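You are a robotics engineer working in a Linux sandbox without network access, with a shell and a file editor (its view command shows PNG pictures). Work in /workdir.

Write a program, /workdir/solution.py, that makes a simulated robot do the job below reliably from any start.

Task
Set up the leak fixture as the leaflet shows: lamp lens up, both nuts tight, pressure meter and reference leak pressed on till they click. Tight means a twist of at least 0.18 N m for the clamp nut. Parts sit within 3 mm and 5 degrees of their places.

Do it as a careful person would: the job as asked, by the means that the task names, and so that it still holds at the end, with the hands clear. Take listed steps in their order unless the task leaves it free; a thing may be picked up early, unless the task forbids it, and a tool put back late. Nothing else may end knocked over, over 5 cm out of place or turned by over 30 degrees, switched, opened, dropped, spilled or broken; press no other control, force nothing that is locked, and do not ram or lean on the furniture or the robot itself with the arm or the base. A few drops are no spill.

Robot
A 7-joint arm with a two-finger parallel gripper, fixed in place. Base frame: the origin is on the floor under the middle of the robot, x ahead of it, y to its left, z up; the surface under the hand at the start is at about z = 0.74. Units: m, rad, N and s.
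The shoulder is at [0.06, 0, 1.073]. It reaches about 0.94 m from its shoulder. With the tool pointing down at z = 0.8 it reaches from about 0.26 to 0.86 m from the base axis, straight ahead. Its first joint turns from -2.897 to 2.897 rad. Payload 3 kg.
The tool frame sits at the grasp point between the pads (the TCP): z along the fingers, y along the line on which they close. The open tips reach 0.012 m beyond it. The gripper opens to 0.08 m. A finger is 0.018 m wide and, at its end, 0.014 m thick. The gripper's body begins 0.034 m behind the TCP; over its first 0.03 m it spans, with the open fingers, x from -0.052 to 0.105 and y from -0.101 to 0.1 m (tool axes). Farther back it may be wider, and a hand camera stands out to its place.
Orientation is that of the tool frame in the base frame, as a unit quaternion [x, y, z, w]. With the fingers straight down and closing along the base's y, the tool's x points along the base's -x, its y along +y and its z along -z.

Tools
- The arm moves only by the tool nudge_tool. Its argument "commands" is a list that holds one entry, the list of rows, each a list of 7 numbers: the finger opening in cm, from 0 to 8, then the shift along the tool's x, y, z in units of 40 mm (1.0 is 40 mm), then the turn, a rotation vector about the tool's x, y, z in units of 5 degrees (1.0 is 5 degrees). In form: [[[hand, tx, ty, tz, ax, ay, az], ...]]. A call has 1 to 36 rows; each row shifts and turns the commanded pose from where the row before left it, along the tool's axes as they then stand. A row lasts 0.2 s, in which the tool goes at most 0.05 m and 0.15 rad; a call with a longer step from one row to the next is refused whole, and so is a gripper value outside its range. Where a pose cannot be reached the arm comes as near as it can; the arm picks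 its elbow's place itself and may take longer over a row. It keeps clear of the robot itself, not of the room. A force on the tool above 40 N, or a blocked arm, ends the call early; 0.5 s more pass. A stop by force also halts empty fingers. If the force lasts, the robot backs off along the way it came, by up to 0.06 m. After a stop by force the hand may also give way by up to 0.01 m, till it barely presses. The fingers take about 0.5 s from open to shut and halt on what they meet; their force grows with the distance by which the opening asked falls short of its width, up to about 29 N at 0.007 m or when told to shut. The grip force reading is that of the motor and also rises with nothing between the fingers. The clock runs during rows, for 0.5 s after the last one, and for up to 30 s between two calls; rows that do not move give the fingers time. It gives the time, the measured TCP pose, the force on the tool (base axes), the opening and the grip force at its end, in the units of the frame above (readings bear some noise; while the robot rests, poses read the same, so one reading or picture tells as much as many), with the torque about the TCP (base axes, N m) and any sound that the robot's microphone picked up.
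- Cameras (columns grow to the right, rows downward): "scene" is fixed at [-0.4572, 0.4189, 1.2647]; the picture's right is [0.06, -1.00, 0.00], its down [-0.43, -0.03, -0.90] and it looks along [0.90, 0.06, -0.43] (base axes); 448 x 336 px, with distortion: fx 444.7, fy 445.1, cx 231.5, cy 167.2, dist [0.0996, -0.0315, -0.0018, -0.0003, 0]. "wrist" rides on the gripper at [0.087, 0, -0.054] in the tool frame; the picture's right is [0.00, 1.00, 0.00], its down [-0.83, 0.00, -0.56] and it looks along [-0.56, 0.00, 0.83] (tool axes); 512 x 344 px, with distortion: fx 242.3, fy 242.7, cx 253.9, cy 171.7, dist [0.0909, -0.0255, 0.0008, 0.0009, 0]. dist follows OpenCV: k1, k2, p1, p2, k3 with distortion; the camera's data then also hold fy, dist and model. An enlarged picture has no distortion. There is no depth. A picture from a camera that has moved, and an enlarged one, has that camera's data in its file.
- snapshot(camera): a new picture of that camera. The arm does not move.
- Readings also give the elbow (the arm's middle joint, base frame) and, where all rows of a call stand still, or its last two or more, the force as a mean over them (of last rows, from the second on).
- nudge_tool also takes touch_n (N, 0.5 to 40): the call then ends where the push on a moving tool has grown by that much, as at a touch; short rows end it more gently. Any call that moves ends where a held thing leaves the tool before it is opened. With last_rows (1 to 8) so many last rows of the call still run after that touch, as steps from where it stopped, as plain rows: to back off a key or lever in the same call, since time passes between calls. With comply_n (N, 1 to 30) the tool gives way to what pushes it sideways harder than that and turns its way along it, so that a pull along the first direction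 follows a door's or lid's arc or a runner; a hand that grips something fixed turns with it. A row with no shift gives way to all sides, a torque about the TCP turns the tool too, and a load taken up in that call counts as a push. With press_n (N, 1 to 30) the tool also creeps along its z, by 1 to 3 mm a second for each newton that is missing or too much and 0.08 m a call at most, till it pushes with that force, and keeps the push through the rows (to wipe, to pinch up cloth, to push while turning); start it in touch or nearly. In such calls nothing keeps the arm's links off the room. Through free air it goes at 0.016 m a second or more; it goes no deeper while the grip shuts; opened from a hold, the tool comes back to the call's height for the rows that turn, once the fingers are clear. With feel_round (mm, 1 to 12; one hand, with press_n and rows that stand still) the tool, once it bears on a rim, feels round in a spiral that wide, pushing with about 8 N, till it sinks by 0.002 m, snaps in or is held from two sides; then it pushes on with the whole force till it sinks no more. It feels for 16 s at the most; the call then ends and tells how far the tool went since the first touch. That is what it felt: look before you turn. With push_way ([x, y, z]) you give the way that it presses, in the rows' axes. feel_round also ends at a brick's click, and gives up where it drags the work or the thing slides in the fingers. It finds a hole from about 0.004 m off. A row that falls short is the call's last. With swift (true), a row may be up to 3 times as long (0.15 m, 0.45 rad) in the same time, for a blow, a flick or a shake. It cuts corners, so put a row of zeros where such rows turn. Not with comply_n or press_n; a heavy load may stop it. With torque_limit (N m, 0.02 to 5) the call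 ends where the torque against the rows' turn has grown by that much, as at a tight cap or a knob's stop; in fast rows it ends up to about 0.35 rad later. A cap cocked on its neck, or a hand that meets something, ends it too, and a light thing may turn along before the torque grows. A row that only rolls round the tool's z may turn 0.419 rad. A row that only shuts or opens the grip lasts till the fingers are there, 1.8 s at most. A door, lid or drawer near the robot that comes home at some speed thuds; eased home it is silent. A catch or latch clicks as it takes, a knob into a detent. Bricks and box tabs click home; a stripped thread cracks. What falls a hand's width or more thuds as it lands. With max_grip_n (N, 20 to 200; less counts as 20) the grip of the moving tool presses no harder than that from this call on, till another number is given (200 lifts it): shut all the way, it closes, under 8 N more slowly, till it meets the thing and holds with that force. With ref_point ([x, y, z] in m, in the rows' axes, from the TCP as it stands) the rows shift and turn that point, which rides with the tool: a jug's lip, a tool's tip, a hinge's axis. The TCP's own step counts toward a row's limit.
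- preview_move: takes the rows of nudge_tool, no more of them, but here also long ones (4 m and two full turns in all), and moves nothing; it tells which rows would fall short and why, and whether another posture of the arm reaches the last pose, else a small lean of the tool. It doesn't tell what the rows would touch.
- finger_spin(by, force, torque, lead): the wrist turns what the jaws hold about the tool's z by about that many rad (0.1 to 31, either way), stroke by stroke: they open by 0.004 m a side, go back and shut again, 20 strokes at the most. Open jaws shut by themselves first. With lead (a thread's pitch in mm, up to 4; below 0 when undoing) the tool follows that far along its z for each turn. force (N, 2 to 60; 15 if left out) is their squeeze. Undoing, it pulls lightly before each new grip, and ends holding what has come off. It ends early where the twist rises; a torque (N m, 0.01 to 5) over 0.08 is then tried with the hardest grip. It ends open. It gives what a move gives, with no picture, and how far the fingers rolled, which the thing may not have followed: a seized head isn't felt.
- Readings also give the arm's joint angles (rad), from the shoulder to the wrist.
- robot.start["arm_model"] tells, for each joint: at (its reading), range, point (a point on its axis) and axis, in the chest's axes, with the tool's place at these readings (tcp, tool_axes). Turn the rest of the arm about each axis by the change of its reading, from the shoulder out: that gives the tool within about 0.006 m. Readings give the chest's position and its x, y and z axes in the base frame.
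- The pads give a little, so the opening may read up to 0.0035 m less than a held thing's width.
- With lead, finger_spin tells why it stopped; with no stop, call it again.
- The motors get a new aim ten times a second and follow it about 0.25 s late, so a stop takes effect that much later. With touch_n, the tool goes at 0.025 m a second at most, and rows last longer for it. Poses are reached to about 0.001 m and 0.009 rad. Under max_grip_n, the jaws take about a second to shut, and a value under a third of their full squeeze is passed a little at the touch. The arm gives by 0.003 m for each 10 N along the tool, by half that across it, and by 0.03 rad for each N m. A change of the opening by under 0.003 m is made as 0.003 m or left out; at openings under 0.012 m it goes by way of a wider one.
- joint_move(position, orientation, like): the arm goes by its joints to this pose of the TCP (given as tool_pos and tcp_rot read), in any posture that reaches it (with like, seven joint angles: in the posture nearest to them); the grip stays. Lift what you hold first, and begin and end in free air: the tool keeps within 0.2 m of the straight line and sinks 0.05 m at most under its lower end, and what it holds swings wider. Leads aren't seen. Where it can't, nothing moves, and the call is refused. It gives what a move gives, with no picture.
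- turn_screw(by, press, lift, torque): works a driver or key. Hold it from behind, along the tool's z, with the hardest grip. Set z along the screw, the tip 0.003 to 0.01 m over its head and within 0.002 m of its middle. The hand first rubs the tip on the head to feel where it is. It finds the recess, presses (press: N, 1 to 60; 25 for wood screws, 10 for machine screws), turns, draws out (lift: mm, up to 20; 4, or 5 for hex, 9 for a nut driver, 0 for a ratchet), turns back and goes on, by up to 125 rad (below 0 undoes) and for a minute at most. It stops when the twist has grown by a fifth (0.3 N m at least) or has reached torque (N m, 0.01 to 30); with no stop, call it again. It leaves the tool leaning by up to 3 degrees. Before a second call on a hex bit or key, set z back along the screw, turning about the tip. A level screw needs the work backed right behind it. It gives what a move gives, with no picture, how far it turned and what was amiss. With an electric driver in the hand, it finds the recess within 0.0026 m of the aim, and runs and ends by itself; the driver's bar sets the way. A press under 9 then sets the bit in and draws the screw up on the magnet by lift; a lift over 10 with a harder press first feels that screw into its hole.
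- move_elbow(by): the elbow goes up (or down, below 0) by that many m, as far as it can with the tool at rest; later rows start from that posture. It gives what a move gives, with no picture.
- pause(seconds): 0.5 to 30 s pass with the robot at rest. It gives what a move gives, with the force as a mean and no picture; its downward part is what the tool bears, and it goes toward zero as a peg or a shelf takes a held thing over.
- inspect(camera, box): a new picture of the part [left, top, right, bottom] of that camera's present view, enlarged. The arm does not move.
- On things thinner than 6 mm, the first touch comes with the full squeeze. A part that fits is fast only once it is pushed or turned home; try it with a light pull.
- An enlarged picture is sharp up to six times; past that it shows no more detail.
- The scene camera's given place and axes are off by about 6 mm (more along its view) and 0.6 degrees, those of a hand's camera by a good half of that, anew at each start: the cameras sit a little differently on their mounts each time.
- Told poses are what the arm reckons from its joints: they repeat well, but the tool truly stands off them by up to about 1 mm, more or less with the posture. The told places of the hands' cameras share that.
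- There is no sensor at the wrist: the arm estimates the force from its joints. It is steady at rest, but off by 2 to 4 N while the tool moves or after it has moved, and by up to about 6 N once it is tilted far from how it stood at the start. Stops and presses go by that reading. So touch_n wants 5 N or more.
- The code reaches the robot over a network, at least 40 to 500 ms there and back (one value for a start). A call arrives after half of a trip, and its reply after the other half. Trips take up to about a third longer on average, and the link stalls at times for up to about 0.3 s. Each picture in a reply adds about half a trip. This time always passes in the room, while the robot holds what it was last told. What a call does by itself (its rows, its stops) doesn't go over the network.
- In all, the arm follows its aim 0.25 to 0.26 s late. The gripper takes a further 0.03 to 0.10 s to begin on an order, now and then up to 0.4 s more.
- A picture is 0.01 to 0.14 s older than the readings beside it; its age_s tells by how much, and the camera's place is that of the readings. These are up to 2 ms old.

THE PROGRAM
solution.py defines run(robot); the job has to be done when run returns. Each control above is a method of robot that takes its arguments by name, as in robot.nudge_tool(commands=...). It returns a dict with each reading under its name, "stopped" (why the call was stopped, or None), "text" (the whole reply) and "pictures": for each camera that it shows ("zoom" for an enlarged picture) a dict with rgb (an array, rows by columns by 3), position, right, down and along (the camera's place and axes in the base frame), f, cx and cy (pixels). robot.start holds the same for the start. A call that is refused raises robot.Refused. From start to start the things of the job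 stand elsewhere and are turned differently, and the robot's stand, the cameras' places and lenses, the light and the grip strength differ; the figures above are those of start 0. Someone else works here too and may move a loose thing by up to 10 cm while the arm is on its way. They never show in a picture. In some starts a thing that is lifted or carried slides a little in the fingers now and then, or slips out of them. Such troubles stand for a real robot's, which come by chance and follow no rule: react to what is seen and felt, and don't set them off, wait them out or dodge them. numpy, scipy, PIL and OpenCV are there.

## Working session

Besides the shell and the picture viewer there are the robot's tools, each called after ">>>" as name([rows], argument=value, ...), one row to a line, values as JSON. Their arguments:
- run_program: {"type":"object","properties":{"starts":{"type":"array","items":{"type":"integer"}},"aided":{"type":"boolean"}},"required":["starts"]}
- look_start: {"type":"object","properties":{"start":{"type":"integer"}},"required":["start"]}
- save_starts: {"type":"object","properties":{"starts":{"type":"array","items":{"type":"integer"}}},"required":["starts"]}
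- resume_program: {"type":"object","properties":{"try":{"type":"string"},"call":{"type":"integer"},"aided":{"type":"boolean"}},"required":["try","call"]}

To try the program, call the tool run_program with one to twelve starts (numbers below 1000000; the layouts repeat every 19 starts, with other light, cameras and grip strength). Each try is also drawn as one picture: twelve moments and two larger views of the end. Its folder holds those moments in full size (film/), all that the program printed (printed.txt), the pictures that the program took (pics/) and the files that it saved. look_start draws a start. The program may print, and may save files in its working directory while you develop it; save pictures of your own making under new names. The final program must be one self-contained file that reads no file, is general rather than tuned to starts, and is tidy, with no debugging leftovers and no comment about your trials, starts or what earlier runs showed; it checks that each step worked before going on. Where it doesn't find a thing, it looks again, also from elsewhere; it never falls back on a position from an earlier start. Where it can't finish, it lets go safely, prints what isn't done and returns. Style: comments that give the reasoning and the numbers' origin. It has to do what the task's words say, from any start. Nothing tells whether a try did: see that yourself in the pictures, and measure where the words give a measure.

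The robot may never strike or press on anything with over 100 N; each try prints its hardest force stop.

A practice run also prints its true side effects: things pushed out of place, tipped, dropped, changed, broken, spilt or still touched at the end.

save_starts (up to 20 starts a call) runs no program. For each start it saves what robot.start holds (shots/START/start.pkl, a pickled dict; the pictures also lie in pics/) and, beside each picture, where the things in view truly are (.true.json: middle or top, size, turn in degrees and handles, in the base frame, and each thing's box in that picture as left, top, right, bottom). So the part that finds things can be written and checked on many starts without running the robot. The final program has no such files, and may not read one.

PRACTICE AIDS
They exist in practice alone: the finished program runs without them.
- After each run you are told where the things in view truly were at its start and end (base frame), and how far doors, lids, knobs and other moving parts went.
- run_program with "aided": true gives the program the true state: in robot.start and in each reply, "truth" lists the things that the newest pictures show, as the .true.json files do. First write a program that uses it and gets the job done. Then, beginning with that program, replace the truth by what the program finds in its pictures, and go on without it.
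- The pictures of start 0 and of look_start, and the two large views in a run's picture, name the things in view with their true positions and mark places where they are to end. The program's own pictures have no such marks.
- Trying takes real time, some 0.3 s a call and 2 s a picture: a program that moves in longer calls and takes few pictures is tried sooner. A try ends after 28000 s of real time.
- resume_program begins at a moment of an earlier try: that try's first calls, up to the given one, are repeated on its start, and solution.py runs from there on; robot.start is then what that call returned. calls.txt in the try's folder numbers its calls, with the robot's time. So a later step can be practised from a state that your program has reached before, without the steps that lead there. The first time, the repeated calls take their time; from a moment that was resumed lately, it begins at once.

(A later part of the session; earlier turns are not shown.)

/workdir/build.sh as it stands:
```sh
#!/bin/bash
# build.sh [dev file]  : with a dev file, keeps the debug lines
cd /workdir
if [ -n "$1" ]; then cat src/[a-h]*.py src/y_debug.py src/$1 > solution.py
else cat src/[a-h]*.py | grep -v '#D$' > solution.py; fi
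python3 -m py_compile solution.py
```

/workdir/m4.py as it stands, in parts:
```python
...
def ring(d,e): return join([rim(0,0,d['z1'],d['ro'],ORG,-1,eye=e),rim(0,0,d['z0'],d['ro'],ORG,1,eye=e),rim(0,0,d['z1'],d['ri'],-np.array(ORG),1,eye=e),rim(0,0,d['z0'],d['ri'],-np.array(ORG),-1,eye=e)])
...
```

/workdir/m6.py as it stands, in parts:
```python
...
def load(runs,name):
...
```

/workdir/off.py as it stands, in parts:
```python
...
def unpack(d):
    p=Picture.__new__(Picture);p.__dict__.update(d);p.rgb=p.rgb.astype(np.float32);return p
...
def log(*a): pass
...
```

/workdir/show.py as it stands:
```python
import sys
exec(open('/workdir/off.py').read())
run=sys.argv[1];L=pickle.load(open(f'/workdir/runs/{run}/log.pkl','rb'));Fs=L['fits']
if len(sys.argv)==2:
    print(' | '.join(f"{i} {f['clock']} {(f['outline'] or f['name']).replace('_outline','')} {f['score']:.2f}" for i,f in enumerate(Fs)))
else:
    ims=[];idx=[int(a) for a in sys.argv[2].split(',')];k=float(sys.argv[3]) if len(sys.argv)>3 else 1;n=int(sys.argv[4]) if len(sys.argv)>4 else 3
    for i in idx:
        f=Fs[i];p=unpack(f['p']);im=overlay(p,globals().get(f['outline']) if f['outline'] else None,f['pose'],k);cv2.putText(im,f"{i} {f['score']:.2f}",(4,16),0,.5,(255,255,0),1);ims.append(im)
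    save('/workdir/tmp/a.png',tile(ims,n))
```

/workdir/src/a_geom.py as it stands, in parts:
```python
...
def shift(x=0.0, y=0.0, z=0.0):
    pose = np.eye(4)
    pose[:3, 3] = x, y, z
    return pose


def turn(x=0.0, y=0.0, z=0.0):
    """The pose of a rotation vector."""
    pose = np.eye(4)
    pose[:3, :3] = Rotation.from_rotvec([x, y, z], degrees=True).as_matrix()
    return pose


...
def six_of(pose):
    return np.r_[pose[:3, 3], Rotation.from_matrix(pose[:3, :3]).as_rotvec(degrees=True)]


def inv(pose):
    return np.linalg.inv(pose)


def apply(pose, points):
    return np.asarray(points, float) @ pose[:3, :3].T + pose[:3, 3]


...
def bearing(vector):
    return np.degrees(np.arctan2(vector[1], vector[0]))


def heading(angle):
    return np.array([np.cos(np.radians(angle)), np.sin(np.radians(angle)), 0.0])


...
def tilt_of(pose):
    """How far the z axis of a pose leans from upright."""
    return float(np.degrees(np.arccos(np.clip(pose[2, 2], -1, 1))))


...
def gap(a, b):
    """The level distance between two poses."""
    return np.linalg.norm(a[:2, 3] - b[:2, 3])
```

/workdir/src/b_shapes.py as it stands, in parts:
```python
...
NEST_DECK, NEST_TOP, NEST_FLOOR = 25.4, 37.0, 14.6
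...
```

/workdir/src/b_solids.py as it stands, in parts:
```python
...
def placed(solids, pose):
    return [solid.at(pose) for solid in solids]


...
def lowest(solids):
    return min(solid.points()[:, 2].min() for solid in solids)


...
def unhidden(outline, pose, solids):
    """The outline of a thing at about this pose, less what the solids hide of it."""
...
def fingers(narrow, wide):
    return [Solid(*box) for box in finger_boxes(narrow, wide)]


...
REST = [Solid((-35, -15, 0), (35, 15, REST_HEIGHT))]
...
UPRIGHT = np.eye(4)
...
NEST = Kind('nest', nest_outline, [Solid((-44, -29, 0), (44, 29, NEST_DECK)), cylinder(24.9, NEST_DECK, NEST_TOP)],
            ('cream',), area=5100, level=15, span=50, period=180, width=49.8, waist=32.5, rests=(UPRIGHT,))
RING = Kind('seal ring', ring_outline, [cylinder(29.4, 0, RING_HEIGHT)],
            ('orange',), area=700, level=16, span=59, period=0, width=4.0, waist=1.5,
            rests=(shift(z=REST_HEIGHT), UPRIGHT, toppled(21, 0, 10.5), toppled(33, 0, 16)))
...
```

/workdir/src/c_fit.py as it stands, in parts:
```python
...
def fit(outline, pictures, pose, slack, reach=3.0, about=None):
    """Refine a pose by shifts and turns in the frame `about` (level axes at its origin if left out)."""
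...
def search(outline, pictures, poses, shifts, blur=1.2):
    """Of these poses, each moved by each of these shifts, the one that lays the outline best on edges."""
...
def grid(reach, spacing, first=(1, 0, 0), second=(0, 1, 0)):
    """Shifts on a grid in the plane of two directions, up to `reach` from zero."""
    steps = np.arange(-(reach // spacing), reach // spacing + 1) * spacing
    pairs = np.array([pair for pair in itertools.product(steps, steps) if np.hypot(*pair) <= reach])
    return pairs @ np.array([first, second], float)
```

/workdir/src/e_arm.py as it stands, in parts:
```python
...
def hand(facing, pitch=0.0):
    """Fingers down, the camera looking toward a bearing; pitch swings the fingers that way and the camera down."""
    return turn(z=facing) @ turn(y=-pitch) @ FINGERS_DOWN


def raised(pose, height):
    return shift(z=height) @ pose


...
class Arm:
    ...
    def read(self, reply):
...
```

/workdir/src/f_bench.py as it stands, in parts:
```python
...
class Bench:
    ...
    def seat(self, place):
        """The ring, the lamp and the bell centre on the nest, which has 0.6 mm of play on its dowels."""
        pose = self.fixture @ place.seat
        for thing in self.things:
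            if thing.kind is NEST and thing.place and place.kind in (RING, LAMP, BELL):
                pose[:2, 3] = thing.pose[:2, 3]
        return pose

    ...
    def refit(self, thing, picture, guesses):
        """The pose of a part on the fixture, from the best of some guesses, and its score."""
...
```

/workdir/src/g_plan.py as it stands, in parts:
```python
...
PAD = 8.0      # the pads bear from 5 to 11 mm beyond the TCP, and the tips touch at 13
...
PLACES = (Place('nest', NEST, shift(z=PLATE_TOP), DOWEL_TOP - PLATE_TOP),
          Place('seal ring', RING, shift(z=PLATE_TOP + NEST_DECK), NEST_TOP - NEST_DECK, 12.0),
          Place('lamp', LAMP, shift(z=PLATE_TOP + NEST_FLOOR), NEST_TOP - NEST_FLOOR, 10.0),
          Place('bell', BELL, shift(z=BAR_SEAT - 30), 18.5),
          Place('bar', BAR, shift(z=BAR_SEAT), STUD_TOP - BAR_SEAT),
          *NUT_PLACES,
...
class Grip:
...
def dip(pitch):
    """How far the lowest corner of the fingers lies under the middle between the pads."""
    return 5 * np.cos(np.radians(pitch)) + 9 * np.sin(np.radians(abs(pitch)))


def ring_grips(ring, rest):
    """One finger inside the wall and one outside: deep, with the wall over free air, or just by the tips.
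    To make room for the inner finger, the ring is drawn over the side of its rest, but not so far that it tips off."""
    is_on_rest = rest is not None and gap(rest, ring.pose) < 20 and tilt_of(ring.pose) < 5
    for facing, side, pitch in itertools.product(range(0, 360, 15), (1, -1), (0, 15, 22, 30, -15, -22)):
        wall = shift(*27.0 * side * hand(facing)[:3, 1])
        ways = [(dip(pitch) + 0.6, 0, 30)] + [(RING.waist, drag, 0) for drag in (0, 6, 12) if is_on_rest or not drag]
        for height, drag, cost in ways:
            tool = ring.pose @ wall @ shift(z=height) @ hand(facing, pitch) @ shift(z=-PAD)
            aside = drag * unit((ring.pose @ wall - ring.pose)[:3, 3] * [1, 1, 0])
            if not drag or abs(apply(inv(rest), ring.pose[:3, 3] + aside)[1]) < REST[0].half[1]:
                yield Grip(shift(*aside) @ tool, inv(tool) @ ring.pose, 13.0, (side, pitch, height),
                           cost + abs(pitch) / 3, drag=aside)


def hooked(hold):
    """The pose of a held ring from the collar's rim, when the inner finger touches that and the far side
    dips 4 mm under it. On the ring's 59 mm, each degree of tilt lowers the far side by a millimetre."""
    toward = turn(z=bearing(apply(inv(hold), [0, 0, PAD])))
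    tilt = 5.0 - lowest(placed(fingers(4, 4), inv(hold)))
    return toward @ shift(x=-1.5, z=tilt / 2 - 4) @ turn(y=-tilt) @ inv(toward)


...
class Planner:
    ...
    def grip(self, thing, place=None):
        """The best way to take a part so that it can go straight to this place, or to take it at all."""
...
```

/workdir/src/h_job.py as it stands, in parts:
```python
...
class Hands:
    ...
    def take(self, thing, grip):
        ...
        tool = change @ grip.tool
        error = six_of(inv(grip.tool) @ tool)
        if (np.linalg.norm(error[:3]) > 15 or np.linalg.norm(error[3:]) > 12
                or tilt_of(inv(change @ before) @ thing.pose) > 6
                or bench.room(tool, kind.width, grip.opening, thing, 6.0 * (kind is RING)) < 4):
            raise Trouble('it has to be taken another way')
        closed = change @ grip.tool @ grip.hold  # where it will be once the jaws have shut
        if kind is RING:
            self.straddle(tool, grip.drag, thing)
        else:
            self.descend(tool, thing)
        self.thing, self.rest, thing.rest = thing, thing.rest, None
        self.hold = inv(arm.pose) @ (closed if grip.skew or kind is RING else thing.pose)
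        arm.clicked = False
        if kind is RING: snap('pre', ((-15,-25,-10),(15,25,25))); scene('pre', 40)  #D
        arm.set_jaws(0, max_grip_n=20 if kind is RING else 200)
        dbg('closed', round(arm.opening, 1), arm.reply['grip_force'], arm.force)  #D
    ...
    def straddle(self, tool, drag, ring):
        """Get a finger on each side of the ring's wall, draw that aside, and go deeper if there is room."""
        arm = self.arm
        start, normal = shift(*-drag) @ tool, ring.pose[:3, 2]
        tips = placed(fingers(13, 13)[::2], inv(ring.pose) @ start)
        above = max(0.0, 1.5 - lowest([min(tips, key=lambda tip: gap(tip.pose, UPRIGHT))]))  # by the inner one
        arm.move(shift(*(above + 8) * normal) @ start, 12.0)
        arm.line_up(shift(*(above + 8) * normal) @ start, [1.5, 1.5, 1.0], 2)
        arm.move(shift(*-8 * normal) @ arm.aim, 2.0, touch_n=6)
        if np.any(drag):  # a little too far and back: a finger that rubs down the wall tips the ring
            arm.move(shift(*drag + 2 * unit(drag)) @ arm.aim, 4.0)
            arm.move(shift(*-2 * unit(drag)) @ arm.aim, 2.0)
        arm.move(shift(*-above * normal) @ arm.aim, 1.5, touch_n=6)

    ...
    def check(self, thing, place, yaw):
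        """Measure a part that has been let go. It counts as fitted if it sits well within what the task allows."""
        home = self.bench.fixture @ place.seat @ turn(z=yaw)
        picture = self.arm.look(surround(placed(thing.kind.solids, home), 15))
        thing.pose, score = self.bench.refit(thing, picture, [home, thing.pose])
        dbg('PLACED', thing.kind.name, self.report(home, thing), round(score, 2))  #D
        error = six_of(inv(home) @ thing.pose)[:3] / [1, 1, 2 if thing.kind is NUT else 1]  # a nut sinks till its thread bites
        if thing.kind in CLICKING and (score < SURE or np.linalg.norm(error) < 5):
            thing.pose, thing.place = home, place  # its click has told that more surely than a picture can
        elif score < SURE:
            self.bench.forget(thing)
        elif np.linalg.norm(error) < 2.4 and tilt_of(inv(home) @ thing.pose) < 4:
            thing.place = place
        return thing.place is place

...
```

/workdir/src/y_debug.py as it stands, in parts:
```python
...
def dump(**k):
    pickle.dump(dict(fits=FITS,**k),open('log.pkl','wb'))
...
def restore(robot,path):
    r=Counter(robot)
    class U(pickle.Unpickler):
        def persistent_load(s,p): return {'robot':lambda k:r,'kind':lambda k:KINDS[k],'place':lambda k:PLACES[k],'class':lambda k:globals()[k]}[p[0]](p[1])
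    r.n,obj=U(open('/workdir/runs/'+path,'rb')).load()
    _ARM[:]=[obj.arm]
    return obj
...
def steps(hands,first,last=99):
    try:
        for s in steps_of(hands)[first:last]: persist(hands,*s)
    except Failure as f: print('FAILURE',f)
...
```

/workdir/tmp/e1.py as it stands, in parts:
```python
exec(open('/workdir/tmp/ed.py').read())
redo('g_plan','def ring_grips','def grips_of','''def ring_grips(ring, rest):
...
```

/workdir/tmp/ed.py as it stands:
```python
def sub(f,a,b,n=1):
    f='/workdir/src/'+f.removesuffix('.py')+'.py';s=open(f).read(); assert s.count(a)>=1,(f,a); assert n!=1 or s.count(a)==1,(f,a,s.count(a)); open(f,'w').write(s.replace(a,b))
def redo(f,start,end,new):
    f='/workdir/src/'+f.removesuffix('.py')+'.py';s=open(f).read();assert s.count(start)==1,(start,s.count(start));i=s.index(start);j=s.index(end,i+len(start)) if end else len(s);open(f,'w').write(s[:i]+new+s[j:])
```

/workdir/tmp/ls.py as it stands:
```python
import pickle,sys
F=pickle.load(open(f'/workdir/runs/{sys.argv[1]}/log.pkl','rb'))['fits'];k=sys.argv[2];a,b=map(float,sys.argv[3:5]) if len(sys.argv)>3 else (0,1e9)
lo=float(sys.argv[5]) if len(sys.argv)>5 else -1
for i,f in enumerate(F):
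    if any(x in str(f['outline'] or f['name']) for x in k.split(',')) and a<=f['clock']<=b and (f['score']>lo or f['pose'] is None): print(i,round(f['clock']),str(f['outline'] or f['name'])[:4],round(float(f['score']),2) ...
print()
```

```bash
cd /workdir; for s in 12 31 50 69 9 15 34 28; do echo == $s; sed -n '/plan seal/,$p' runs/056_start$s/dbg.txt | grep -v elbow; done | cut -c1-120
```

```text
== 12
  67.5 plan seal ring True (-1, 22, 1.5) 0.0 31 r 856
  76.5 gauge seal ring [ 0.3  5.6  2.2  0.   0.  -0. ] 0.89
  92.7 closed 4.6 23.0 [ 0.1 -0.9 -0.8]
 102.3 fixture [-0.34 -0.44  0.48  0.05  0.29  0.01] 0.79
 114.7 hold 0.71 [ 0.1 -0.  -0.3  0.2 -0.3 -0.1]
 114.7 hook 10.1 [-1.1 -1.  14.  -9.9 -0.5  0.1]
 119.5 PLACED seal ring [ 1.2 -0.8  0.9 -0.1  0.5 -0. ] 0.96
== 31
  57.0 plan seal ring True (-1, 22, 1.5) 0.0 34 r 860
  65.5 gauge seal ring [ 2.9  0.6 -0.   0.   0.   0. ] 0.97
  76.3 closed 4.4 22.0 [-2.4 -1.1  3.9]
  85.0 fixture [ 0.24 -0.14  0.07  0.02  0.04  0.11] 0.75
  91.6 hold 0.65 [ 0.7  0.7 -0.4 -0.6 -0.1  0.3]
  91.6 hook 10.5 [-0.9  0.3 13.8 -9.9 -0.2  0.2]
  95.1 PLACED seal ring [-1.   0.1 11.5 -9.6  1.4 -0. ] 0.86
  95.1 TROUBLE it does not sit right
 101.4 fixture [-0.09  0.02  0.06  0.03  0.02 -0.12] 0.7
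 109.3 tamp [-0.6 -0.4  0.7] [-1.8 -0.7  4.3]
 120.7 tamp [-0.7 -0.2  0.6] [-2.1 -0.5  3.5]
 122.3 PLACED seal ring [-0.4  0.1  0.6  0.1 -0.1 -0. ] 0.96
== 50
  70.8 plan seal ring True (-1, 22, 1.5) 0.0 34 r 860
  80.5 gauge seal ring [1.6 2.1 0.4 0.  0.  0. ] 0.92
  97.0 closed 4.3 42.1 [0.2 1.4 0.1]
 106.0 fixture [ 0.78  0.63 -0.13  0.06  0.11  0.14] 0.86
 115.2 hold 0.61 [ 0.8 -0.4 -2.9 -0.6 -4.1  0.2]
 115.2 hook 11.5 [ -3.5   1.   14.6 -10.8  -4.1   0.5]
 120.4 PLACED seal ring [ -2.8   1.6  16.  -13.4  -2.9   0.2] 0.8
 120.4 TROUBLE it does not sit right
 127.5 fixture [-0.66 -0.64  0.46  0.01  0.05 -0.19] 0.69
 138.9 tamp [-0.4 -0.4  1.6] [0.4 0.4 2. ]
 153.5 tamp [-0.1  0.6  0.8] [ 1.5 -2.   2.8]
 155.3 PLACED seal ring [ 0.8  0.5  0.2  0.1  0.2 -0. ] 0.91
== 69
  55.8 plan seal ring True (-1, 22, 1.5) 0.0 33 r 859
  65.7 gauge seal ring [ 2.6  1.8 -0.4  0.   0.   0. ] 0.92
  78.8 closed 4.4 19.0 [0.6 0.5 1.2]
  86.7 fixture [ 0.06  0.11  0.1   0.03 -0.08 -0.04] 0.84
  94.1 hold 0.74 [ 0.2 -0.4 -0.7 -1.2  0.   0.5]
  94.1 hook 10.3 [-1.   0.2 14.1 -8.6 -0.8  0.2]
  97.9 PLACED seal ring [-2.2  0.8 15.  -9.9  1.3 -0. ] 0.74
  97.9 TROUBLE it does not sit right
 105.1 fixture [-0.08 -0.69  0.22 -0.07  0.24  0.07] 0.69
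 112.4 tamp [-0.1  0.1 11.4] [1.5 0.8 2.8]
 124.0 tamp [-0.1 -0.2  1.7] [0.8 0.  3.7]
 125.7 PLACED seal ring [ 1.5  1.3  1.4 -0.   1.   0. ] 0.26
== 9
  51.9 plan seal ring True (-1, 15, 1.5) 0.0 15 r 793
  62.0 gauge seal ring [ 1.1  0.8 -1.4  0.   0.   0. ] 1.0
  71.9 closed 4.3 30.9 [-1.   1.2  0.7]
  73.1 hold 0.91 [ 2.3 -0.9  0.3 -3.5  0.5  0.9]
  79.0 fixture [ 0.04  0.03 -0.02  0.04 -0.04 -0.01] 0.83
  86.1 hold 0.77 [ 0.  -0.2 -0.3  0.6 -0.1 -0.2]
  86.1 hook 9.0 [-0.3  1.1 11.8 -9.1  0.4  0.3]
  89.8 PLACED seal ring [  0.1   2.1  10.1 -11.1   3.   -0.1] 0.84
  89.8 TROUBLE it does not sit right
  94.8 fixture [0.46 0.37 0.03 0.17 0.05 0.01] 0.71
 103.5 tamp [-0.2  0.6  0.3] [-0.4  2.1  1.4]
 114.9 tamp [-0.5  0.2  0.2] [-2.2  1.5  2.9]
 116.4 PLACED seal ring [ 1.5  0.2  0.6 -0.   0.1 -0. ] 0.94
== 15
  67.3 plan seal ring True (-1, 15, 1.5) 0.0 18 r 813
  77.5 gauge seal ring [ 2.7  1.2 -0.1  0.   0.   0. ] 0.98
  89.8 closed 4.2 18.7 [-0.4 -0.4 -0.4]
  91.1 hold 0.89 [ 1.2 -0.2  2.5 -6.5 -1.3  1.7]
  98.4 fixture [-0.21 -0.67  0.12  0.05 -0.4  -0.07] 0.83
 108.4 hook 7.5 [-0.4 -1.7 10.1 -8.4  0.3  0.1]
 112.7 PLACED seal ring [ 0.1 -0.9  0.5 -0.1  0.4 -0. ] 0.98
== 34
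  82.6 plan seal ring True (-1, 15, 1.5) 0.0 17 r 813
  92.5 gauge seal ring [2.1 1.  0.2 0.  0.  0. ] 1.0
 105.3 closed 4.5 19.1 [-0.5 -0.9  0. ]
 106.5 hold 0.9 [ 1.6 -0.9  0.6 -4.7  0.8  1.3]
 113.7 fixture [-0.94 -0.91 -0.06  0.12 -0.1   0.01] 0.85
 121.8 hold 0.75 [ 0.4 -0.4 -0.6  0.8 -0.2 -0.2]
 121.8 hook 9.8 [ -1.6  -1.7  12.8 -10.3   0.2   0.2]
 125.5 PLACED seal ring [-0.5 -0.9  0.6  0.1  0.4 -0. ] 1.0
== 28
  75.4 plan seal ring True (-1, 15, 1.5) 0.0 15 r 792
  86.5 gauge seal ring [ 1.8  2.  -1.1  0.   0.   0. ] 1.0
 104.2 closed 4.4 19.9 [ 0.7 -0.2 -0.4]
 112.5 fixture [-0.19  0.18  0.1   0.03 -0.09  0.01] 0.71
 123.9 hold 0.74 [ 0.6 -0.6 -0.8  0.9 -0.1 -0.2]
 123.9 hook 8.7 [-2.  -1.7 12.6 -9.4  0.7  0.4]
 129.2 PLACED seal ring [ 1.1 -0.4  0.5 -0.1 -0.5  0. ] 0.98
```

```bash
cd /workdir; grep -n "NEST_TOP\|NEST_DECK" src/b_shapes.py | head -3; python3 tmp/ls.py 056_start69 ring 85 140; python3 tmp/ls.py 056_start50 ring 100 160
```

```text
23:NEST_DECK, NEST_TOP, NEST_FLOOR = 25.4, 37.0, 14.6
123:    return np.vstack([block(-44, 44, -29, 29, 0.5, NEST_DECK, EITHER, eye), rim(21.9, 35.5, DARK, eye)]
124:                     + [rim(3.6, NEST_DECK, DARK, eye, at=(x, 0), count=16) for x in (-35, 35)])
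86 87 ring 0.83 508 505 808 1.0 | 88 94 ring 0.74 506 505 799 1.0 | 89 94 ring 0.74 506 506 799 1.0 | 90 98 ring 0.0 506 506 785 1.0 | 91 98 ring 0.74 505 504 800 1.0 | 93 126 ring 0.26 504 508 787 1.0 | 94 126 ring 0.26 504 508 787 1.0 | 
92 106 ring 0.79 505 506 808 1.0 | 94 115 ring 0.56 505 507 797 1.0 | 95 115 ring 0.61 506 508 799 1.0 | 96 120 ring 0.0 507 506 785 1.0 | 97 120 ring 0.8 505 509 801 1.0 | 99 155 ring 0.91 506 507 785 1.0 | 100 155 ring 0.91 506 507 785 1.0 | 
```

```bash
cd /workdir; python3 show.py 056_start69 86,89,91,92,93,95 1 3; python3 -c "
from PIL import Image
a=Image.open('runs/056_start69/film.png');print(a.size)"; ls runs/056_start69/film
```

```text
(1280, 1000)
00_0s.png
01_11s.png
02_34s.png
03_46s.png
04_66s.png
05_87s.png
06_98s.png
07_119s.png
08_134s.png
09_150s.png
10_187s.png
11_204s.png
```

View /workdir/tmp/a.png

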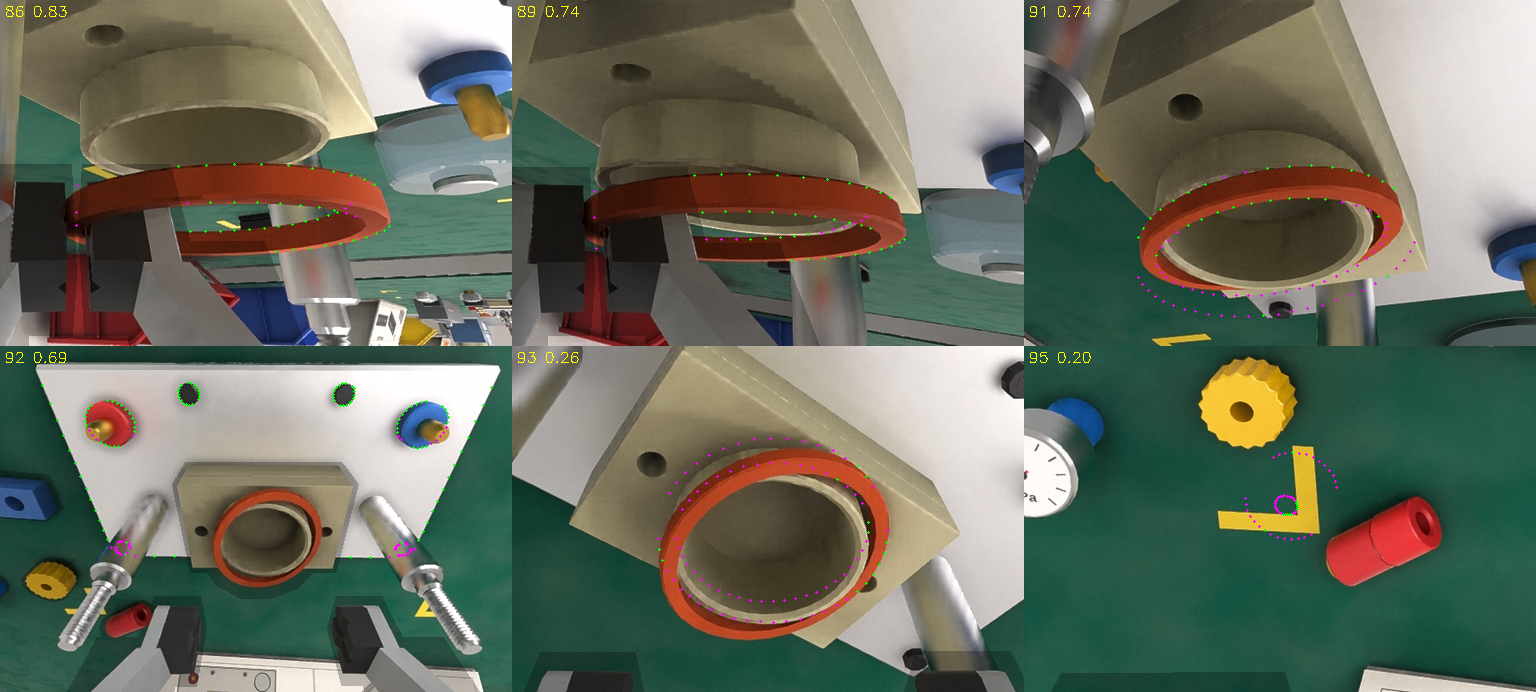

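```bash
cd /workdir; cat src/c_fit.py src/d_find.py; grep -n "CHECKPOINT\|tamp" runs/056_start69/log.txt; grep -n "^ 12[3-6]" runs/056_start69/log.txt | cut -c1-100
```

```text
# ---------------------------------------------------------------------------
# Pictures, and fitting outlines to them.
# ---------------------------------------------------------------------------

def box_corners(box):
    return np.array(list(itertools.product(*np.transpose(box))), float)


def camera_pose(data):
    pose = shift(*(1000 * np.array(data['position'])))
    pose[:3, :3] = Rotation.from_matrix(np.stack([data['right'], data['down'], data['along']], 1)).as_matrix()
    return pose


def edge_strength(slope, colour):
    return np.where(colour.any(-1), -np.sum(slope * colour, -1), np.linalg.norm(slope, axis=-1) / np.sqrt(3))


class Picture:
    """An enlarged picture: those have no distortion, so a pinhole describes them."""

    def __init__(self, data, tool=None, opening=None):
        self.rgb = data['rgb'].astype(np.float32)
        self.f, self.centre = data['f'], np.array([data['cx'], data['cy']])
        self.told = self.camera = camera_pose(data)
        self.tool, self.opening = tool, opening
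        self.clear = np.ones(self.rgb.shape[:2], np.uint8)

    def correct(self, mount, margin):
        """Allow for how the camera truly sits on its mount, and blank out the fingers."""
        self.camera = self.told @ mount
        self.clear[:] = 1
        for low, high in finger_boxes(self.opening, self.opening):
            self.blank(apply(self.tool, box_corners([low - margin, high + margin])))

    def blank(self, corners):
        """Leave out what a convex solid covers."""
        cv2.fillConvexPoly(self.clear, cv2.convexHull(self.project(corners).clip(-2e4, 2e4).round().astype(np.int32)), 0)

    def without(self, solids):
        """A copy that leaves out what these convex solids cover."""
        other = copy.copy(self)
        other.clear = self.clear.copy()
        for corners in solids:
            other.blank(corners)
        return other

    def pixels(self, local):
        return local[..., :2] / np.maximum(local[..., 2:], 1.0) * self.f + self.centre

    def project(self, points):
        return self.pixels(apply(inv(self.camera), points))

    def on_level(self, pixels, z):
        """Where the rays through these pixels meet a level plane."""
        flat = (np.asarray(pixels, float) - self.centre) / self.f
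        rays = np.concatenate([flat, np.ones(flat.shape[:-1] + (1,))], -1) @ self.camera[:3, :3].T
        return self.camera[:3, 3] + rays * (z - self.camera[2, 3]) / np.minimum(rays[..., 2:], -1e-3)

    def frames(self, points):
        """Whether none of these points is cut off by the picture's border."""
        pixels = self.project(points)
        return np.all((pixels >= 0) & (pixels <= self.clear.shape[::-1]))

    def shows(self, pixels, border=3):
        rows, columns = self.clear.shape
        u, v = np.moveaxis(np.round(np.clip(pixels, -1, 1e4)).astype(int), -1, 0)
        inside = (u >= border) & (u < columns - border) & (v >= border) & (v < rows - border)
        return inside & (self.clear[v.clip(0, rows - 1), u.clip(0, columns - 1)] > 0)

    def trace(self, rows, view):
        """An outline's pixels, the way it runs there and its outward normals; `view` is its pose in the camera."""
        points, tangents, outward, _ = np.split(rows, 4, axis=1)
        pixels = self.pixels(apply(view, points))
        along = unit(self.pixels(apply(view, points + 0.1 * tangents)) - pixels)
        normals = along[:, ::-1] * [1, -1]
        normals *= np.sign(np.sum(normals * (self.pixels(apply(view, points + 0.1 * outward)) - pixels), 1))[:, None]
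        return pixels, along, normals

    def edges(self, outline, view, reach):
        """Look across each point of an outline, up to `reach` mm, for the picture's edge.

        Gives the points in view, their pixels, normals and offsets to the edge, whether
        there is one, and pixels per mm.
        """
        rows = outline(inv(view)[:3, 3])
        rows = rows[self.shows(self.pixels(apply(view, rows[:, :3])))]
        if not len(rows):
            return None
        points, colour = rows[:, :3], rows[:, 9:]
        pixels, along, normals = self.trace(rows, view)
        scale = self.f / np.median(apply(view, points)[:, 2])
        span = max(reach * scale, 1.5)
        offsets = np.arange(-np.ceil(span) - 3, np.ceil(span) + 3.1, 0.5)
        strips = (pixels[:, None, None] + offsets[:, None, None] * normals[:, None, None]
                  + np.array([-1.0, 0.0, 1.0])[:, None] * along[:, None, None]).astype(np.float32)
        strip = cv2.remap(self.rgb, strips.reshape(len(rows), -1, 2), None, cv2.INTER_CUBIC,
                          borderMode=cv2.BORDER_REPLICATE).reshape(len(rows), -1, 3, 3).mean(2)
        slope = 2 * gaussian_filter1d(strip, 1.5, axis=1, order=1)  # grey levels per pixel
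        strength = edge_strength(slope, colour[:, None])
        inner = strength[:, 1:-1]
        peaks = (inner >= strength[:, :-2]) & (inner > strength[:, 2:]) & (np.abs(offsets[1:-1]) <= span)
        peaks &= (inner > 3.0) & self.shows(strips[:, 1:-1, 1], 1)  # grain alone makes slopes of 1 to 2
        merit = np.where(peaks, np.sqrt(np.abs(inner)) * np.exp(-0.5 * (offsets[1:-1] / span) ** 2), 0)
        best, each = np.argmax(merit, 1) + 1, np.arange(len(rows))
        before, at, after = (strength[each, best + k] for k in (-1, 0, 1))
        offset = offsets[best] + 0.25 * (before - after) / np.minimum(before - 2 * at + after, -1e-6)
        return points, pixels, normals, offset, peaks.any(1), scale


def solve(outline, pictures, views, slack, reaches):
    """Find the unknowns that lay an outline on the pictures' edges.

    `views(x)` gives the thing's pose in each camera; `slack` is how far each unknown may
    be from zero. Returns them with the share of the outline that lies on edges.
    """
    slack = np.array(slack, float)
    free = np.flatnonzero(slack)
    x = np.zeros(len(slack))

    def match(reach):
        found = [(k, p.edges(outline, view, reach)) for k, (p, view) in enumerate(zip(pictures, views(x)))]
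        return [(k, *edges) for k, edges in found if edges is not None]

    def misses(matches, x):
        poses = views(x)
        return np.concatenate([(np.sum((pictures[k].pixels(apply(poses[k], points)) - pixels) * normals, 1)
                                - offset)[hit] / scale for k, points, pixels, normals, offset, hit, scale in matches])

    for reach in reaches:
        matches = match(reach)
        if sum(m[5].sum() for m in matches) < 10:
            return x, 0.0
        spread = max(reach / 4, 0.4 / max(m[6] for m in matches))
        miss = misses(matches, x)
        slopes = np.stack([(misses(matches, x + 0.01 * np.eye(len(x))[k]) - miss) / 0.01 for k in free], 1)
        change = np.zeros(len(free))
        for _ in range(5):  # Cauchy weights, so that hidden stretches and foreign edges don't pull
            weight = 1 / (spread ** 2 + (miss + slopes @ change) ** 2) / 4
            change = -np.linalg.solve(slopes.T @ (slopes * weight[:, None]) + np.diag(slack[free] ** -2),
                                      slopes.T @ (miss * weight) + x[free] / slack[free] ** 2)
        x[free] += change
    matches = match(0.6)
    close = [hit & (np.abs(offset) < max(1.0, 0.35 * scale)) for *_, offset, hit, scale in matches]
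    return x, sum(c.sum() for c in close) / max(sum(len(c) for c in close), 30)


def fit(outline, pictures, pose, slack, reach=3.0, about=None):
    """Refine a pose by shifts and turns in the frame `about` (level axes at its origin if left out)."""
    about = shift(*pose[:3, 3]) if about is None else about
    own = inv(about) @ pose
    cameras = [inv(p.camera) @ about for p in pictures]
    reaches = [reach, reach, reach / 2, min(reach / 2, 1.0), 0.6, 0.6]
    x, score = solve(outline, pictures, lambda x: [c @ step(x) @ own for c in cameras], slack, reaches)
    return about @ step(x) @ own, score


def best_of(fits):
    return max(fits, key=lambda entry: entry[1])


def search(outline, pictures, poses, shifts, blur=1.2):
    """Of these poses, each moved by each of these shifts, the one that lays the outline best on edges."""
    sums, counts, sizes = np.zeros((3, len(poses), len(shifts)))
    for picture in pictures:
        camera = inv(picture.camera)
        sigma = max(0.7, blur * picture.f / max((camera @ poses[0])[2, 3], 30.0))
        # Scaled so that a sharp step of 40 grey levels makes a slope of 1.
        slopes = np.stack(np.gradient(cv2.GaussianBlur(picture.rgb, (0, 0), sigma), axis=(1, 0)), 2) * sigma / 16
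        for k, pose in enumerate(poses):
            view = camera @ pose
            rows = outline(inv(view)[:3, 3])
            normals = picture.trace(rows, view)[2].astype(np.float32)
            pixels = picture.pixels(apply(view, rows[:, :3]) + (shifts @ camera[:3, :3].T)[:, None])
            seen = picture.shows(pixels, 1)
            u, v = np.moveaxis(np.where(seen[..., None], pixels.round(), 0).astype(int), -1, 0)
            strength = edge_strength(np.einsum('snkc,nk->snc', slopes[v, u], normals), rows[:, 9:])
            sums[k] += np.sum(np.tanh(strength.clip(0)) * seen, 1)
            counts[k] += seen.sum(1)
            sizes[k] += len(rows)
    scores = sums / np.maximum(counts, 0.6 * sizes)  # hiding most of the outline must not pay
    k, j = np.unravel_index(scores.argmax(), scores.shape)
    return shift(*shifts[j]) @ poses[k]


def grid(reach, spacing, first=(1, 0, 0), second=(0, 1, 0)):
    """Shifts on a grid in the plane of two directions, up to `reach` from zero."""
    steps = np.arange(-(reach // spacing), reach // spacing + 1) * spacing
    pairs = np.array([pair for pair in itertools.product(steps, steps) if np.hypot(*pair) <= reach])
    return pairs @ np.array([first, second], float)


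# ---------------------------------------------------------------------------
# Finding things by colour and outline.
# ---------------------------------------------------------------------------

SURE = 0.55     # the share of an outline that has to lie on edges ...
CERTAIN = 0.78  # ... and the share that only the right thing, in the right pose, comes up to


def colours(picture):
    """Masks of the colours that tell the things apart; hue is in degrees, the rest from 0 to 1."""
    hue, purity, value = np.moveaxis(cv2.cvtColor(cv2.GaussianBlur(picture.rgb, (0, 0), 0.7) / 255,
                                                  cv2.COLOR_RGB2HSV), -1, 0)
    hue = wrap(hue - 150) + 150  # from -30 to 330, so that red doesn't straddle the ends
    masks = {
        'mat': (hue > 130) & (hue < 180) & (purity > 0.33),
        'red': (hue < 8) & (purity > 0.5) & (value > 0.2),
        'orange': (hue >= 8) & (hue < 33) & (purity > 0.42) & (value > 0.2),
        'yellow': (hue >= 33) & (hue < 68) & (purity > 0.5) & (value > 0.3),
        'brass': (hue >= 25) & (hue < 95) & (purity > 0.4) & (value > 0.12),
        'cream': (hue > 35) & (hue < 85) & (purity > 0.1) & (purity < 0.48) & (value > 0.3),
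        'blue': (hue > 200) & (hue < 240) & (purity > 0.42) & (value > 0.15),
        'grey': (purity < 0.3) & (value > 0.25),
        'black': (purity < 0.4) & (value <= 0.25),
    }
    return {name: mask & (picture.clear > 0) for name, mask in masks.items()}


def blobs(picture, mask, z, area, narrowest=0.0):
    """The middles of a mask's patches that cover about `area` mm^2 of the level z.

    The mask is first drawn as seen from above, 2 mm to a pixel, and rid of all that is
    narrower than `narrowest`: the tape marks, and the fringes of other things.
    """
    rows, columns = mask.shape
    corners = picture.on_level(list(itertools.product((0, columns), (0, rows))), z)[:, :2]
    corners = corners.clip(picture.camera[:2, 3] - 600, picture.camera[:2, 3] + 600)
    origin, size = corners.min(0), (np.ptp(corners, axis=0) / 2 + 2).astype(int)
    warp = cv2.getPerspectiveTransform(
        np.float32(list(itertools.product((0, columns), (0, rows // 2)))),
        np.float32((picture.on_level(list(itertools.product((0, columns), (0, rows // 2))), z)[:, :2] - origin) / 2))
    plan = (cv2.warpPerspective(mask.astype(np.float32), warp, size.tolist()) > 0.4).astype(np.uint8)
    plan = cv2.morphologyEx(plan, cv2.MORPH_CLOSE, np.ones((3, 3)))
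    disc = cv2.getStructuringElement(cv2.MORPH_ELLIPSE, (int(narrowest / 4) * 2 + 1,) * 2)
    _, _, stats, middles = cv2.connectedComponentsWithStats(cv2.morphologyEx(plan, cv2.MORPH_OPEN, disc))
    sizes = 4 * stats[:, cv2.CC_STAT_AREA] / area
    return [np.r_[origin + 2 * middle, z] for middle, size in zip(middles[1:], sizes[1:]) if 0.35 < size < 3.2]


def share(picture, mask, points):
    """The share of these points that show the mask's colour."""
    pixels = picture.project(points)
    u, v = np.round(pixels[picture.shows(pixels, 1)]).astype(int).T
    return mask[v, u].sum() / len(points)


def spot_fixture(picture, table):
    """A red and a blue disc, 160 mm apart on a grey plate."""
    masks = colours(picture)
    face = np.array([[x, y, PLATE_TOP] for x in range(-100, 101, 20) for y in range(-70, 41, 15)], float)
    best, best_score = None, 0.5
    for red in blobs(picture, masks['red'], table + 25, 300):
        for blue in blobs(picture, masks['blue'], table + 25, 300):
            if abs(np.linalg.norm(red - blue) - 2 * PORT_X) < 14:
                pose = shift(*((red + blue) / 2 - 25 * UP)) @ turn(z=bearing(red - blue)) @ shift(y=-PORT_Y)
                if share(picture, masks['grey'], apply(pose, face)) > 0.7:
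                    pose, score = fit(fixture_outline, [picture], pose, [9, 9, 6, 0, 0, 3], 5.0)
                    if score > best_score:
                        best, best_score = pose, score
    return best


def spot_leaflet(pictures, fixture):
    """It stands behind the fixture, facing the same way."""
    poses = [fixture @ shift(y=220) @ turn(z=yaw) @ turn(x=-LEAFLET_LEAN) for yaw in np.arange(-15, 16, 2.0)]
    pose = search(leaflet_outline, pictures, poses, grid(30, 1, 5 * fixture[:3, 0], 3 * fixture[:3, 1])[::2], 4.0)
    return fit(leaflet_outline, pictures, pose, [8, 8, 0, 0, 0, 3], 8.0)


def mask_of(kind, masks):
    return np.any([masks[name] for name in kind.colours], 0)


def candidates(kind, picture, masks, table):
    """The places on the mat where a patch has about a part's colour and size."""
    mask = mask_of(kind, masks)
    narrowest = 0 if kind is RING else 0.58 * kind.span
    return [point - kind.level * UP for point in blobs(picture, mask, table + kind.level, kind.area, narrowest)]


def is_coloured(kind, picture, pose):
    """Whether the picture has a part's colour where it would be: the seal ring's outline is much like the bell's."""
    covered = (picture.clear > 0) & (picture.without([surround(placed(kind.solids, pose), -1)]).clear == 0)
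    return mask_of(kind, colours(picture))[covered].sum() > {RING: 0.12, METER: 0.3, LEAK: 0.3}.get(kind, 0.5) * covered.sum()


def shows_tip(picture, pose):
    """Whether the colour bears out which end of the leak is its tip: the end that faces the camera shows brass or not."""
    tip_faces = apply(inv(pose), picture.camera[:3, 3])[2] > 22
    end = apply(pose, grid(5, 1.0) + 43 * tip_faces * UP)
    log('brass', tip_faces, round(share(picture, colours(picture)['brass'], end), 2))  #D
    return (share(picture, colours(picture)['brass'], end) > 0.08) == tip_faces


def locate(kind, rest, picture, point, reach, yaws=None):
    """A part that rests this way within `reach` of a point on the mat: its pose, and how well the picture bears that out."""
    lying = is_lying(rest)
    if yaws is None:
        yaws = np.arange(0, 360 if lying else max(kind.period, 1), 10.0 if lying else 2.0 if kind is BAR else 4.0)
    spins = (0, 7, 14) if kind is NUT and lying else (0,)
    poses = [shift(*point) @ turn(z=yaw) @ rest @ turn(z=spin) for yaw in yaws for spin in spins]
    poses = [search(kind.outline, [picture], poses, grid(reach, 2.0))]
    if lying and kind in (LAMP, BELL, LEAK):  # their two ends have much the same outline
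        poses.append(poses[0] @ inv(rest) @ turn(z=180) @ rest)
    if lying and kind is LEAK:
        poses = [max(poses, key=partial(shows_tip, picture))]
    slack = [3, 3, 5, 8, 8, 0] if lying and kind is RING else [3, 3, 1.5, 0, 0, 4]  # a ring may lean on anything
    pose, score = best_of(fit(kind.outline, [picture], pose, slack, 2.0 + (slack[3] > 0), shift(*(pose @ inv(rest))[:3, 3]))
                          for pose in poses)
    return pose, score * is_coloured(kind, picture, pose)


def recognise(kinds, picture, point, reach):
    """Which of some kinds of part is at a point on the mat, and how it rests there: pose, score, kind and rest."""
    def merit(entry):
        # In doubt, a part rests as it was laid out. The lamp's plain underside fits its top nearly as well.
        _, score, kind, rest = entry
        return score + (score > SURE and rest is kind.rests[0]) * (0.25 if kind is LAMP else 0.04)

    found = [(*locate(kind, rest, picture, point, reach), kind, rest) for kind in kinds for rest in kind.rests]
    log('recognise', [(k.name, round(tilt_of(r)), round(float(s), 2)) for _, s, k, r in found if s > 0.3], point.round())  #D
    return max(found, key=merit)
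1:   0.0 CHECKPOINT 0 0
24:  25.3 CHECKPOINT 1 25
54:  55.8 CHECKPOINT 2 45
105: 112.4 tamp [-0.1  0.1 11.4] [1.5 0.8 2.8]
112: 124.0 tamp [-0.1 -0.2  1.7] [0.8 0.  3.7]
111: 124.0 stop [ 0.2  0.  -1.7 -0.1 -0.1 -0.2] [0.8 0.  3.7]
112: 124.0 tamp [-0.1 -0.2  1.7] [0.8 0.  3.7]
113: 124.0 #88 nudge_tool {} 5 -> 125.7 0.0525 0.1 [1.8, -2.0, -1.9] [0.11, 0.17, -0.14] Q 0.74 0.66
114: 125.7 PLACED seal ring [ 1.5  1.3  1.4 -0.   1.   0. ] 0.26
115: 125.7 travel [122 176 230 270]
116: 125.7 #90 nudge_tool {} 8 -> 128.2 0.0796 0.0 [1.4, 0.2, 0.1] [0.06, 0.26, 0.04] Q 0.8 0.39 0.0
```

```bash
cd /workdir; cat > tmp/e2.py <<'EOF'
exec(open('/workdir/tmp/ed.py').read())
sub('g_plan','''        ways = [(dip(pitch) + 0.6, 0, 30)] + [(RING.waist, drag, 0) for drag in (0, 6, 12) if is_on_rest or not drag]
''','''        deep = dip(pitch) - 3.5  # with the fingertips any farther under it, the ring would jam on the collar
        ways = [(dip(pitch) + 0.6, 0, 30), (deep, 0, 0)] + [(deep, 6, 0), (deep, 12, 0)] * is_on_rest
''')
sub('g_plan',"is_on_rest = rest is not None and gap(rest, ring.pose) < 20 and tilt_of(ring.pose) < 5","is_on_rest = bool(rest is not None and gap(rest, ring.pose) < 20 and tilt_of(ring.pose) < 5)")
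sub('h_job','''        thing.pose, score = self.bench.refit(thing, picture, [home, thing.pose])
''','''        guesses = [home, thing.pose]
        if thing.kind is RING:  # it may hang with one side on the collar's rim
            hanging = [home @ turn(z=way) @ shift(z=place.lead) @ turn(y=tilt) @ shift(x=27) @ shift(x=-27)
                       for way in range(0, 360, 30) for tilt in (0,)]
            hanging = [home @ turn(z=way) @ shift(x=-26, z=place.lead) @ turn(y=tilt) @ shift(x=27)
                       for way in range(0, 360, 20) for tilt in (0, 4, 8, 12)]
            guesses.append(search(ring_outline, [picture], hanging, grid(4, 1.0)))
        thing.pose, score = self.bench.refit(thing, picture, guesses)
''')
sub('h_job','''            hanging = [home @ turn(z=way) @ shift(z=place.lead) @ turn(y=tilt) @ shift(x=27) @ shift(x=-27)
                       for way in range(0, 360, 30) for tilt in (0,)]
''','')
EOF
python3 tmp/e2.py; cat > tmp/h1.py <<'EOF'
exec(open('/workdir/off.py').read())
import time
for run,i in (('056_start69',93),('056_start69',90),('056_start50',96),('056_start31',None),('056_start9',None)):
    L=pickle.load(open(f'/workdir/runs/{run}/log.pkl','rb'))['fits']
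    if i is None: i=[k for k,f in enumerate(L) if f['outline']=='ring_outline' and f['score']<.3 and f['clock']>80][0]
    f=L[i];p=unpack(f['p']);home=f['start'];t=time.time()
    hanging = [home @ turn(z=way) @ shift(x=-26, z=11.6) @ turn(y=tilt) @ shift(x=27) for way in range(0, 360, 20) for tilt in (0, 4, 8, 12)]
    g=search(ring_outline,[p],hanging,grid(4,1.0))
    ol=unhidden(ring_outline,home,placed(NEST.solids,raised(home,-NEST_DECK)))
    pose,s=fit(ol,[p],g,[2,2,3,2,2,2]);print(run,i,six_of(inv(home)@g).round(1)[:3],tilt_of(g),six_of(inv(home)@pose).round(1)[:3],round(tilt_of(pose),1),round(s,2),time.time()-t)
EOF
python3 tmp/h1.py
```

```text
056_start69 93 [-3.1  1.2  6. ] 11.952985815610507 [-2.1 -0.   7.3] 13.9 1.0 0.1846904754638672
056_start69 90 [1.  4.2 7.9] 8.237553784352341 [-0.6  1.8  9.4] 12.4 0.82 0.11759614944458008
056_start50 96 [0.7 4.2 6. ] 11.97964203417111 [-0.4  2.2  8.3] 15.1 1.0 0.11760878562927246
056_start31 98 [2.  2.2 6. ] 12.049397650322868 [0.7 0.9 6.6] 12.6 1.0 0.1240541934967041
056_start9 73 [-1.6  3.7  7.8] 7.984938882547199 [-1.9  1.2  9.1] 11.9 0.87 0.132035493850708
```

```bash
cd /workdir; sed -i 's/for tilt in (0, 4, 8, 12)\]/for tilt in (0, 5, 10, 15)]/' src/h_job.py; cat > src/z_t.py <<'EOF'


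def run(robot):
    hands=restore(robot,'056_start69/cp_2.pkl');arm,bench=hands.arm,hands.bench
    arm.read(robot.start);arm.aim=arm.pose;arm.jaws=53.
    try:
        ring=[t for t in bench.things if t.kind is RING][0];ring.rest=None;ring.pose=bench.seat(PLACES[1])
        print(hands.check(ring,PLACES[1],0.))
        steps(hands,2,3)
    finally: dump()
EOF
./build.sh z_t.py; sed -n 86,90p runs/056_start69/calls.txt | cut -c1-100
```

```text
86 120.8 s inspect
87 124.0 s nudge_tool
88 125.7 s nudge_tool
89 125.8 s inspect
90 128.2 s nudge_tool
```

>>> resume_program(try="056_start69", call=88)

```text
start 69: the program ran to its end; ended at 126 s after 1 calls; force stops 0; side effects: none; picture: runs/057_start69/film.png
truly, at the start (base frame, m): nylon nest middle [0.237, 0.509, 0.758], turned -103.0 degrees; seal ring middle [0.303, 0.826, 0.755], turned 138.0 degrees; deck lamp middle [0.416, 0.324, 0.757], turned 111.0 degrees; test bell middle [0.332, 0.619, 0.755], turned 64.0 degrees; clamp bar middle [0.672, 0.335, 0.747], turned 130.0 degrees; pressure meter middle [0.754, 0.398, 0.759], turned 131.0 degrees; reference leak middle [0.699, 0.512, 0.751], turned -12.0 degrees; clamp nut middle [0.627, 0.282, 0.75], turned 141.0 degrees; clamp nut middle [0.688, 0.436, 0.75], turned 68.0 degrees
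truly, at the end (base frame, m): nylon nest middle [0.506, 0.506, 0.778], turned -45.0 degrees; seal ring middle [0.503, 0.507, 0.795], turned -171.0 degrees; deck lamp middle [0.416, 0.324, 0.757], turned 111.0 degrees; test bell middle [0.332, 0.619, 0.755], turned 64.0 degrees; clamp bar middle [0.672, 0.335, 0.747], turned 130.0 degrees; pressure meter middle [0.754, 0.398, 0.759], turned 131.0 degrees; reference leak middle [0.699, 0.512, 0.751], turned -12.0 degrees; clamp nut middle [0.627, 0.282, 0.75], turned 141.0 degrees; clamp nut middle [0.688, 0.436, 0.75], turned 68.0 degrees; leaflet middle [0.696, 0.775, 0.873], turned -51.0 degrees; seal rest middle [0.303, 0.826, 0.746], turned 48.0 degrees
False
FAILURE the seal ring is out of reach
```

```bash
cd /workdir; cat > tmp/e3.py <<'EOF'
exec(open('/workdir/tmp/ed.py').read())
redo('g_plan','''        wall = shift(*27.0 * side''','''def hooked''','''        across = 27.0 * side * hand(facing)[:3, 1]
        wall = ring.pose @ shift(*across)
        if ring.rest is None:  # it hangs on the collar, and the pads level it as they shut
            wall = shift(*wall[:3, 3]) @ turn(z=bearing(wall[:3, 0]))
        deep = dip(pitch) - 3.5  # with the fingertips any farther under it, the ring would jam on the collar
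        for height, drag, cost in [(dip(pitch) + 0.6, 0, 30), (deep, 0, 0)] + [(deep, 6, 0), (deep, 12, 0)] * is_on_rest:
            attitude = shift(z=height) @ hand(facing, pitch) @ shift(z=-PAD)
            aside = drag * heading(bearing(wall[:3, :3] @ across))
            if not drag or abs(apply(inv(rest), ring.pose[:3, 3] + aside)[1]) < REST[0].half[1]:
                yield Grip(shift(*aside) @ wall @ attitude, inv(shift(*across) @ attitude), 13.0, (side, pitch, height),
                           cost + abs(pitch) / 3, drag=aside)


''')
sub('h_job','self.straddle(tool, grip.drag, thing)','self.straddle(tool, grip.drag, closed)')
sub('h_job','''        start, normal = shift(*-drag) @ tool, ring.pose[:3, 2]
        tips = placed(fingers(13, 13)[::2], inv(ring.pose) @ start)
        above = max(0.0, 1.5 - lowest([min(tips, key=lambda tip: gap(tip.pose, UPRIGHT))]))  # by the inner one
''','''        start, normal = shift(*-drag) @ tool, ring[:3, 2]
        above = max(0.0, 1.5 - lowest(placed(fingers(13, 13), inv(ring) @ tool)))  # the tips pass over the rest
''')
EOF
python3 tmp/e3.py; ./build.sh z_t.py; for s in 31 50 9; do grep -B3 -m1 "TROUBLE" runs/056_start$s/log.txt | cut -c1-60; done
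```

```text
  92.6 #71 nudge_tool {} 1 -> 93.5 0.0146 0.0 [-0.9, 0.0, 1.
  93.5 #72 nudge_tool {} 5 -> 95.1 0.0146 0.0 [-1.7, -0.5, 0
  95.1 PLACED seal ring [-1.   0.1 11.5 -9.6  1.4 -0. ] 0.86
  95.1 TROUBLE it does not sit right
 116.8 #73 nudge_tool {} 1 -> 118.5 0.0146 0.0 [1.2, -0.6, -
 118.5 #74 nudge_tool {} 5 -> 120.4 0.0146 0.0 [2.4, 0.4, -0
 120.4 PLACED seal ring [ -2.8   1.6  16.  -13.4  -2.9   0.2
 120.4 TROUBLE it does not sit right
  88.3 #72 nudge_tool {} 5 -> 89.8 0.0144 0.1 [0.7, 0.0, -0.
  89.8 stop [ 0.3  0.3  2.5  0.2 -0.2 -0.4] [ 0.7  0.  -0.6]
  89.8 PLACED seal ring [  0.1   2.1  10.1 -11.1   3.   -0.1
  89.8 TROUBLE it does not sit right
```

>>> resume_program(try="056_start69", call=88)

```text
start 69: the program ran to its end; ended at 150 s after 25 calls; force stops 0; side effects: none; picture: runs/058_start69/film.png
truly, at the start (base frame, m): nylon nest middle [0.237, 0.509, 0.758], turned -103.0 degrees; seal ring middle [0.303, 0.826, 0.755], turned 138.0 degrees; deck lamp middle [0.416, 0.324, 0.757], turned 111.0 degrees; test bell middle [0.332, 0.619, 0.755], turned 64.0 degrees; clamp bar middle [0.672, 0.335, 0.747], turned 130.0 degrees; pressure meter middle [0.754, 0.398, 0.759], turned 131.0 degrees; reference leak middle [0.699, 0.512, 0.751], turned -12.0 degrees; clamp nut middle [0.627, 0.282, 0.75], turned 141.0 degrees; clamp nut middle [0.688, 0.436, 0.75], turned 68.0 degrees
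truly, at the end (base frame, m): nylon nest middle [0.506, 0.506, 0.778], turned -45.0 degrees; seal ring middle [0.506, 0.506, 0.788], turned -169.0 degrees; deck lamp middle [0.416, 0.324, 0.757], turned 111.0 degrees; test bell middle [0.332, 0.619, 0.755], turned 64.0 degrees; clamp bar middle [0.672, 0.335, 0.747], turned 130.0 degrees; pressure meter middle [0.754, 0.398, 0.759], turned 131.0 degrees; reference leak middle [0.699, 0.512, 0.751], turned -12.0 degrees; clamp nut middle [0.627, 0.282, 0.75], turned 141.0 degrees; clamp nut middle [0.688, 0.436, 0.75], turned 68.0 degrees; leaflet middle [0.696, 0.775, 0.873], turned -51.0 degrees; seal rest middle [0.303, 0.826, 0.746], turned 48.0 degrees
False
```

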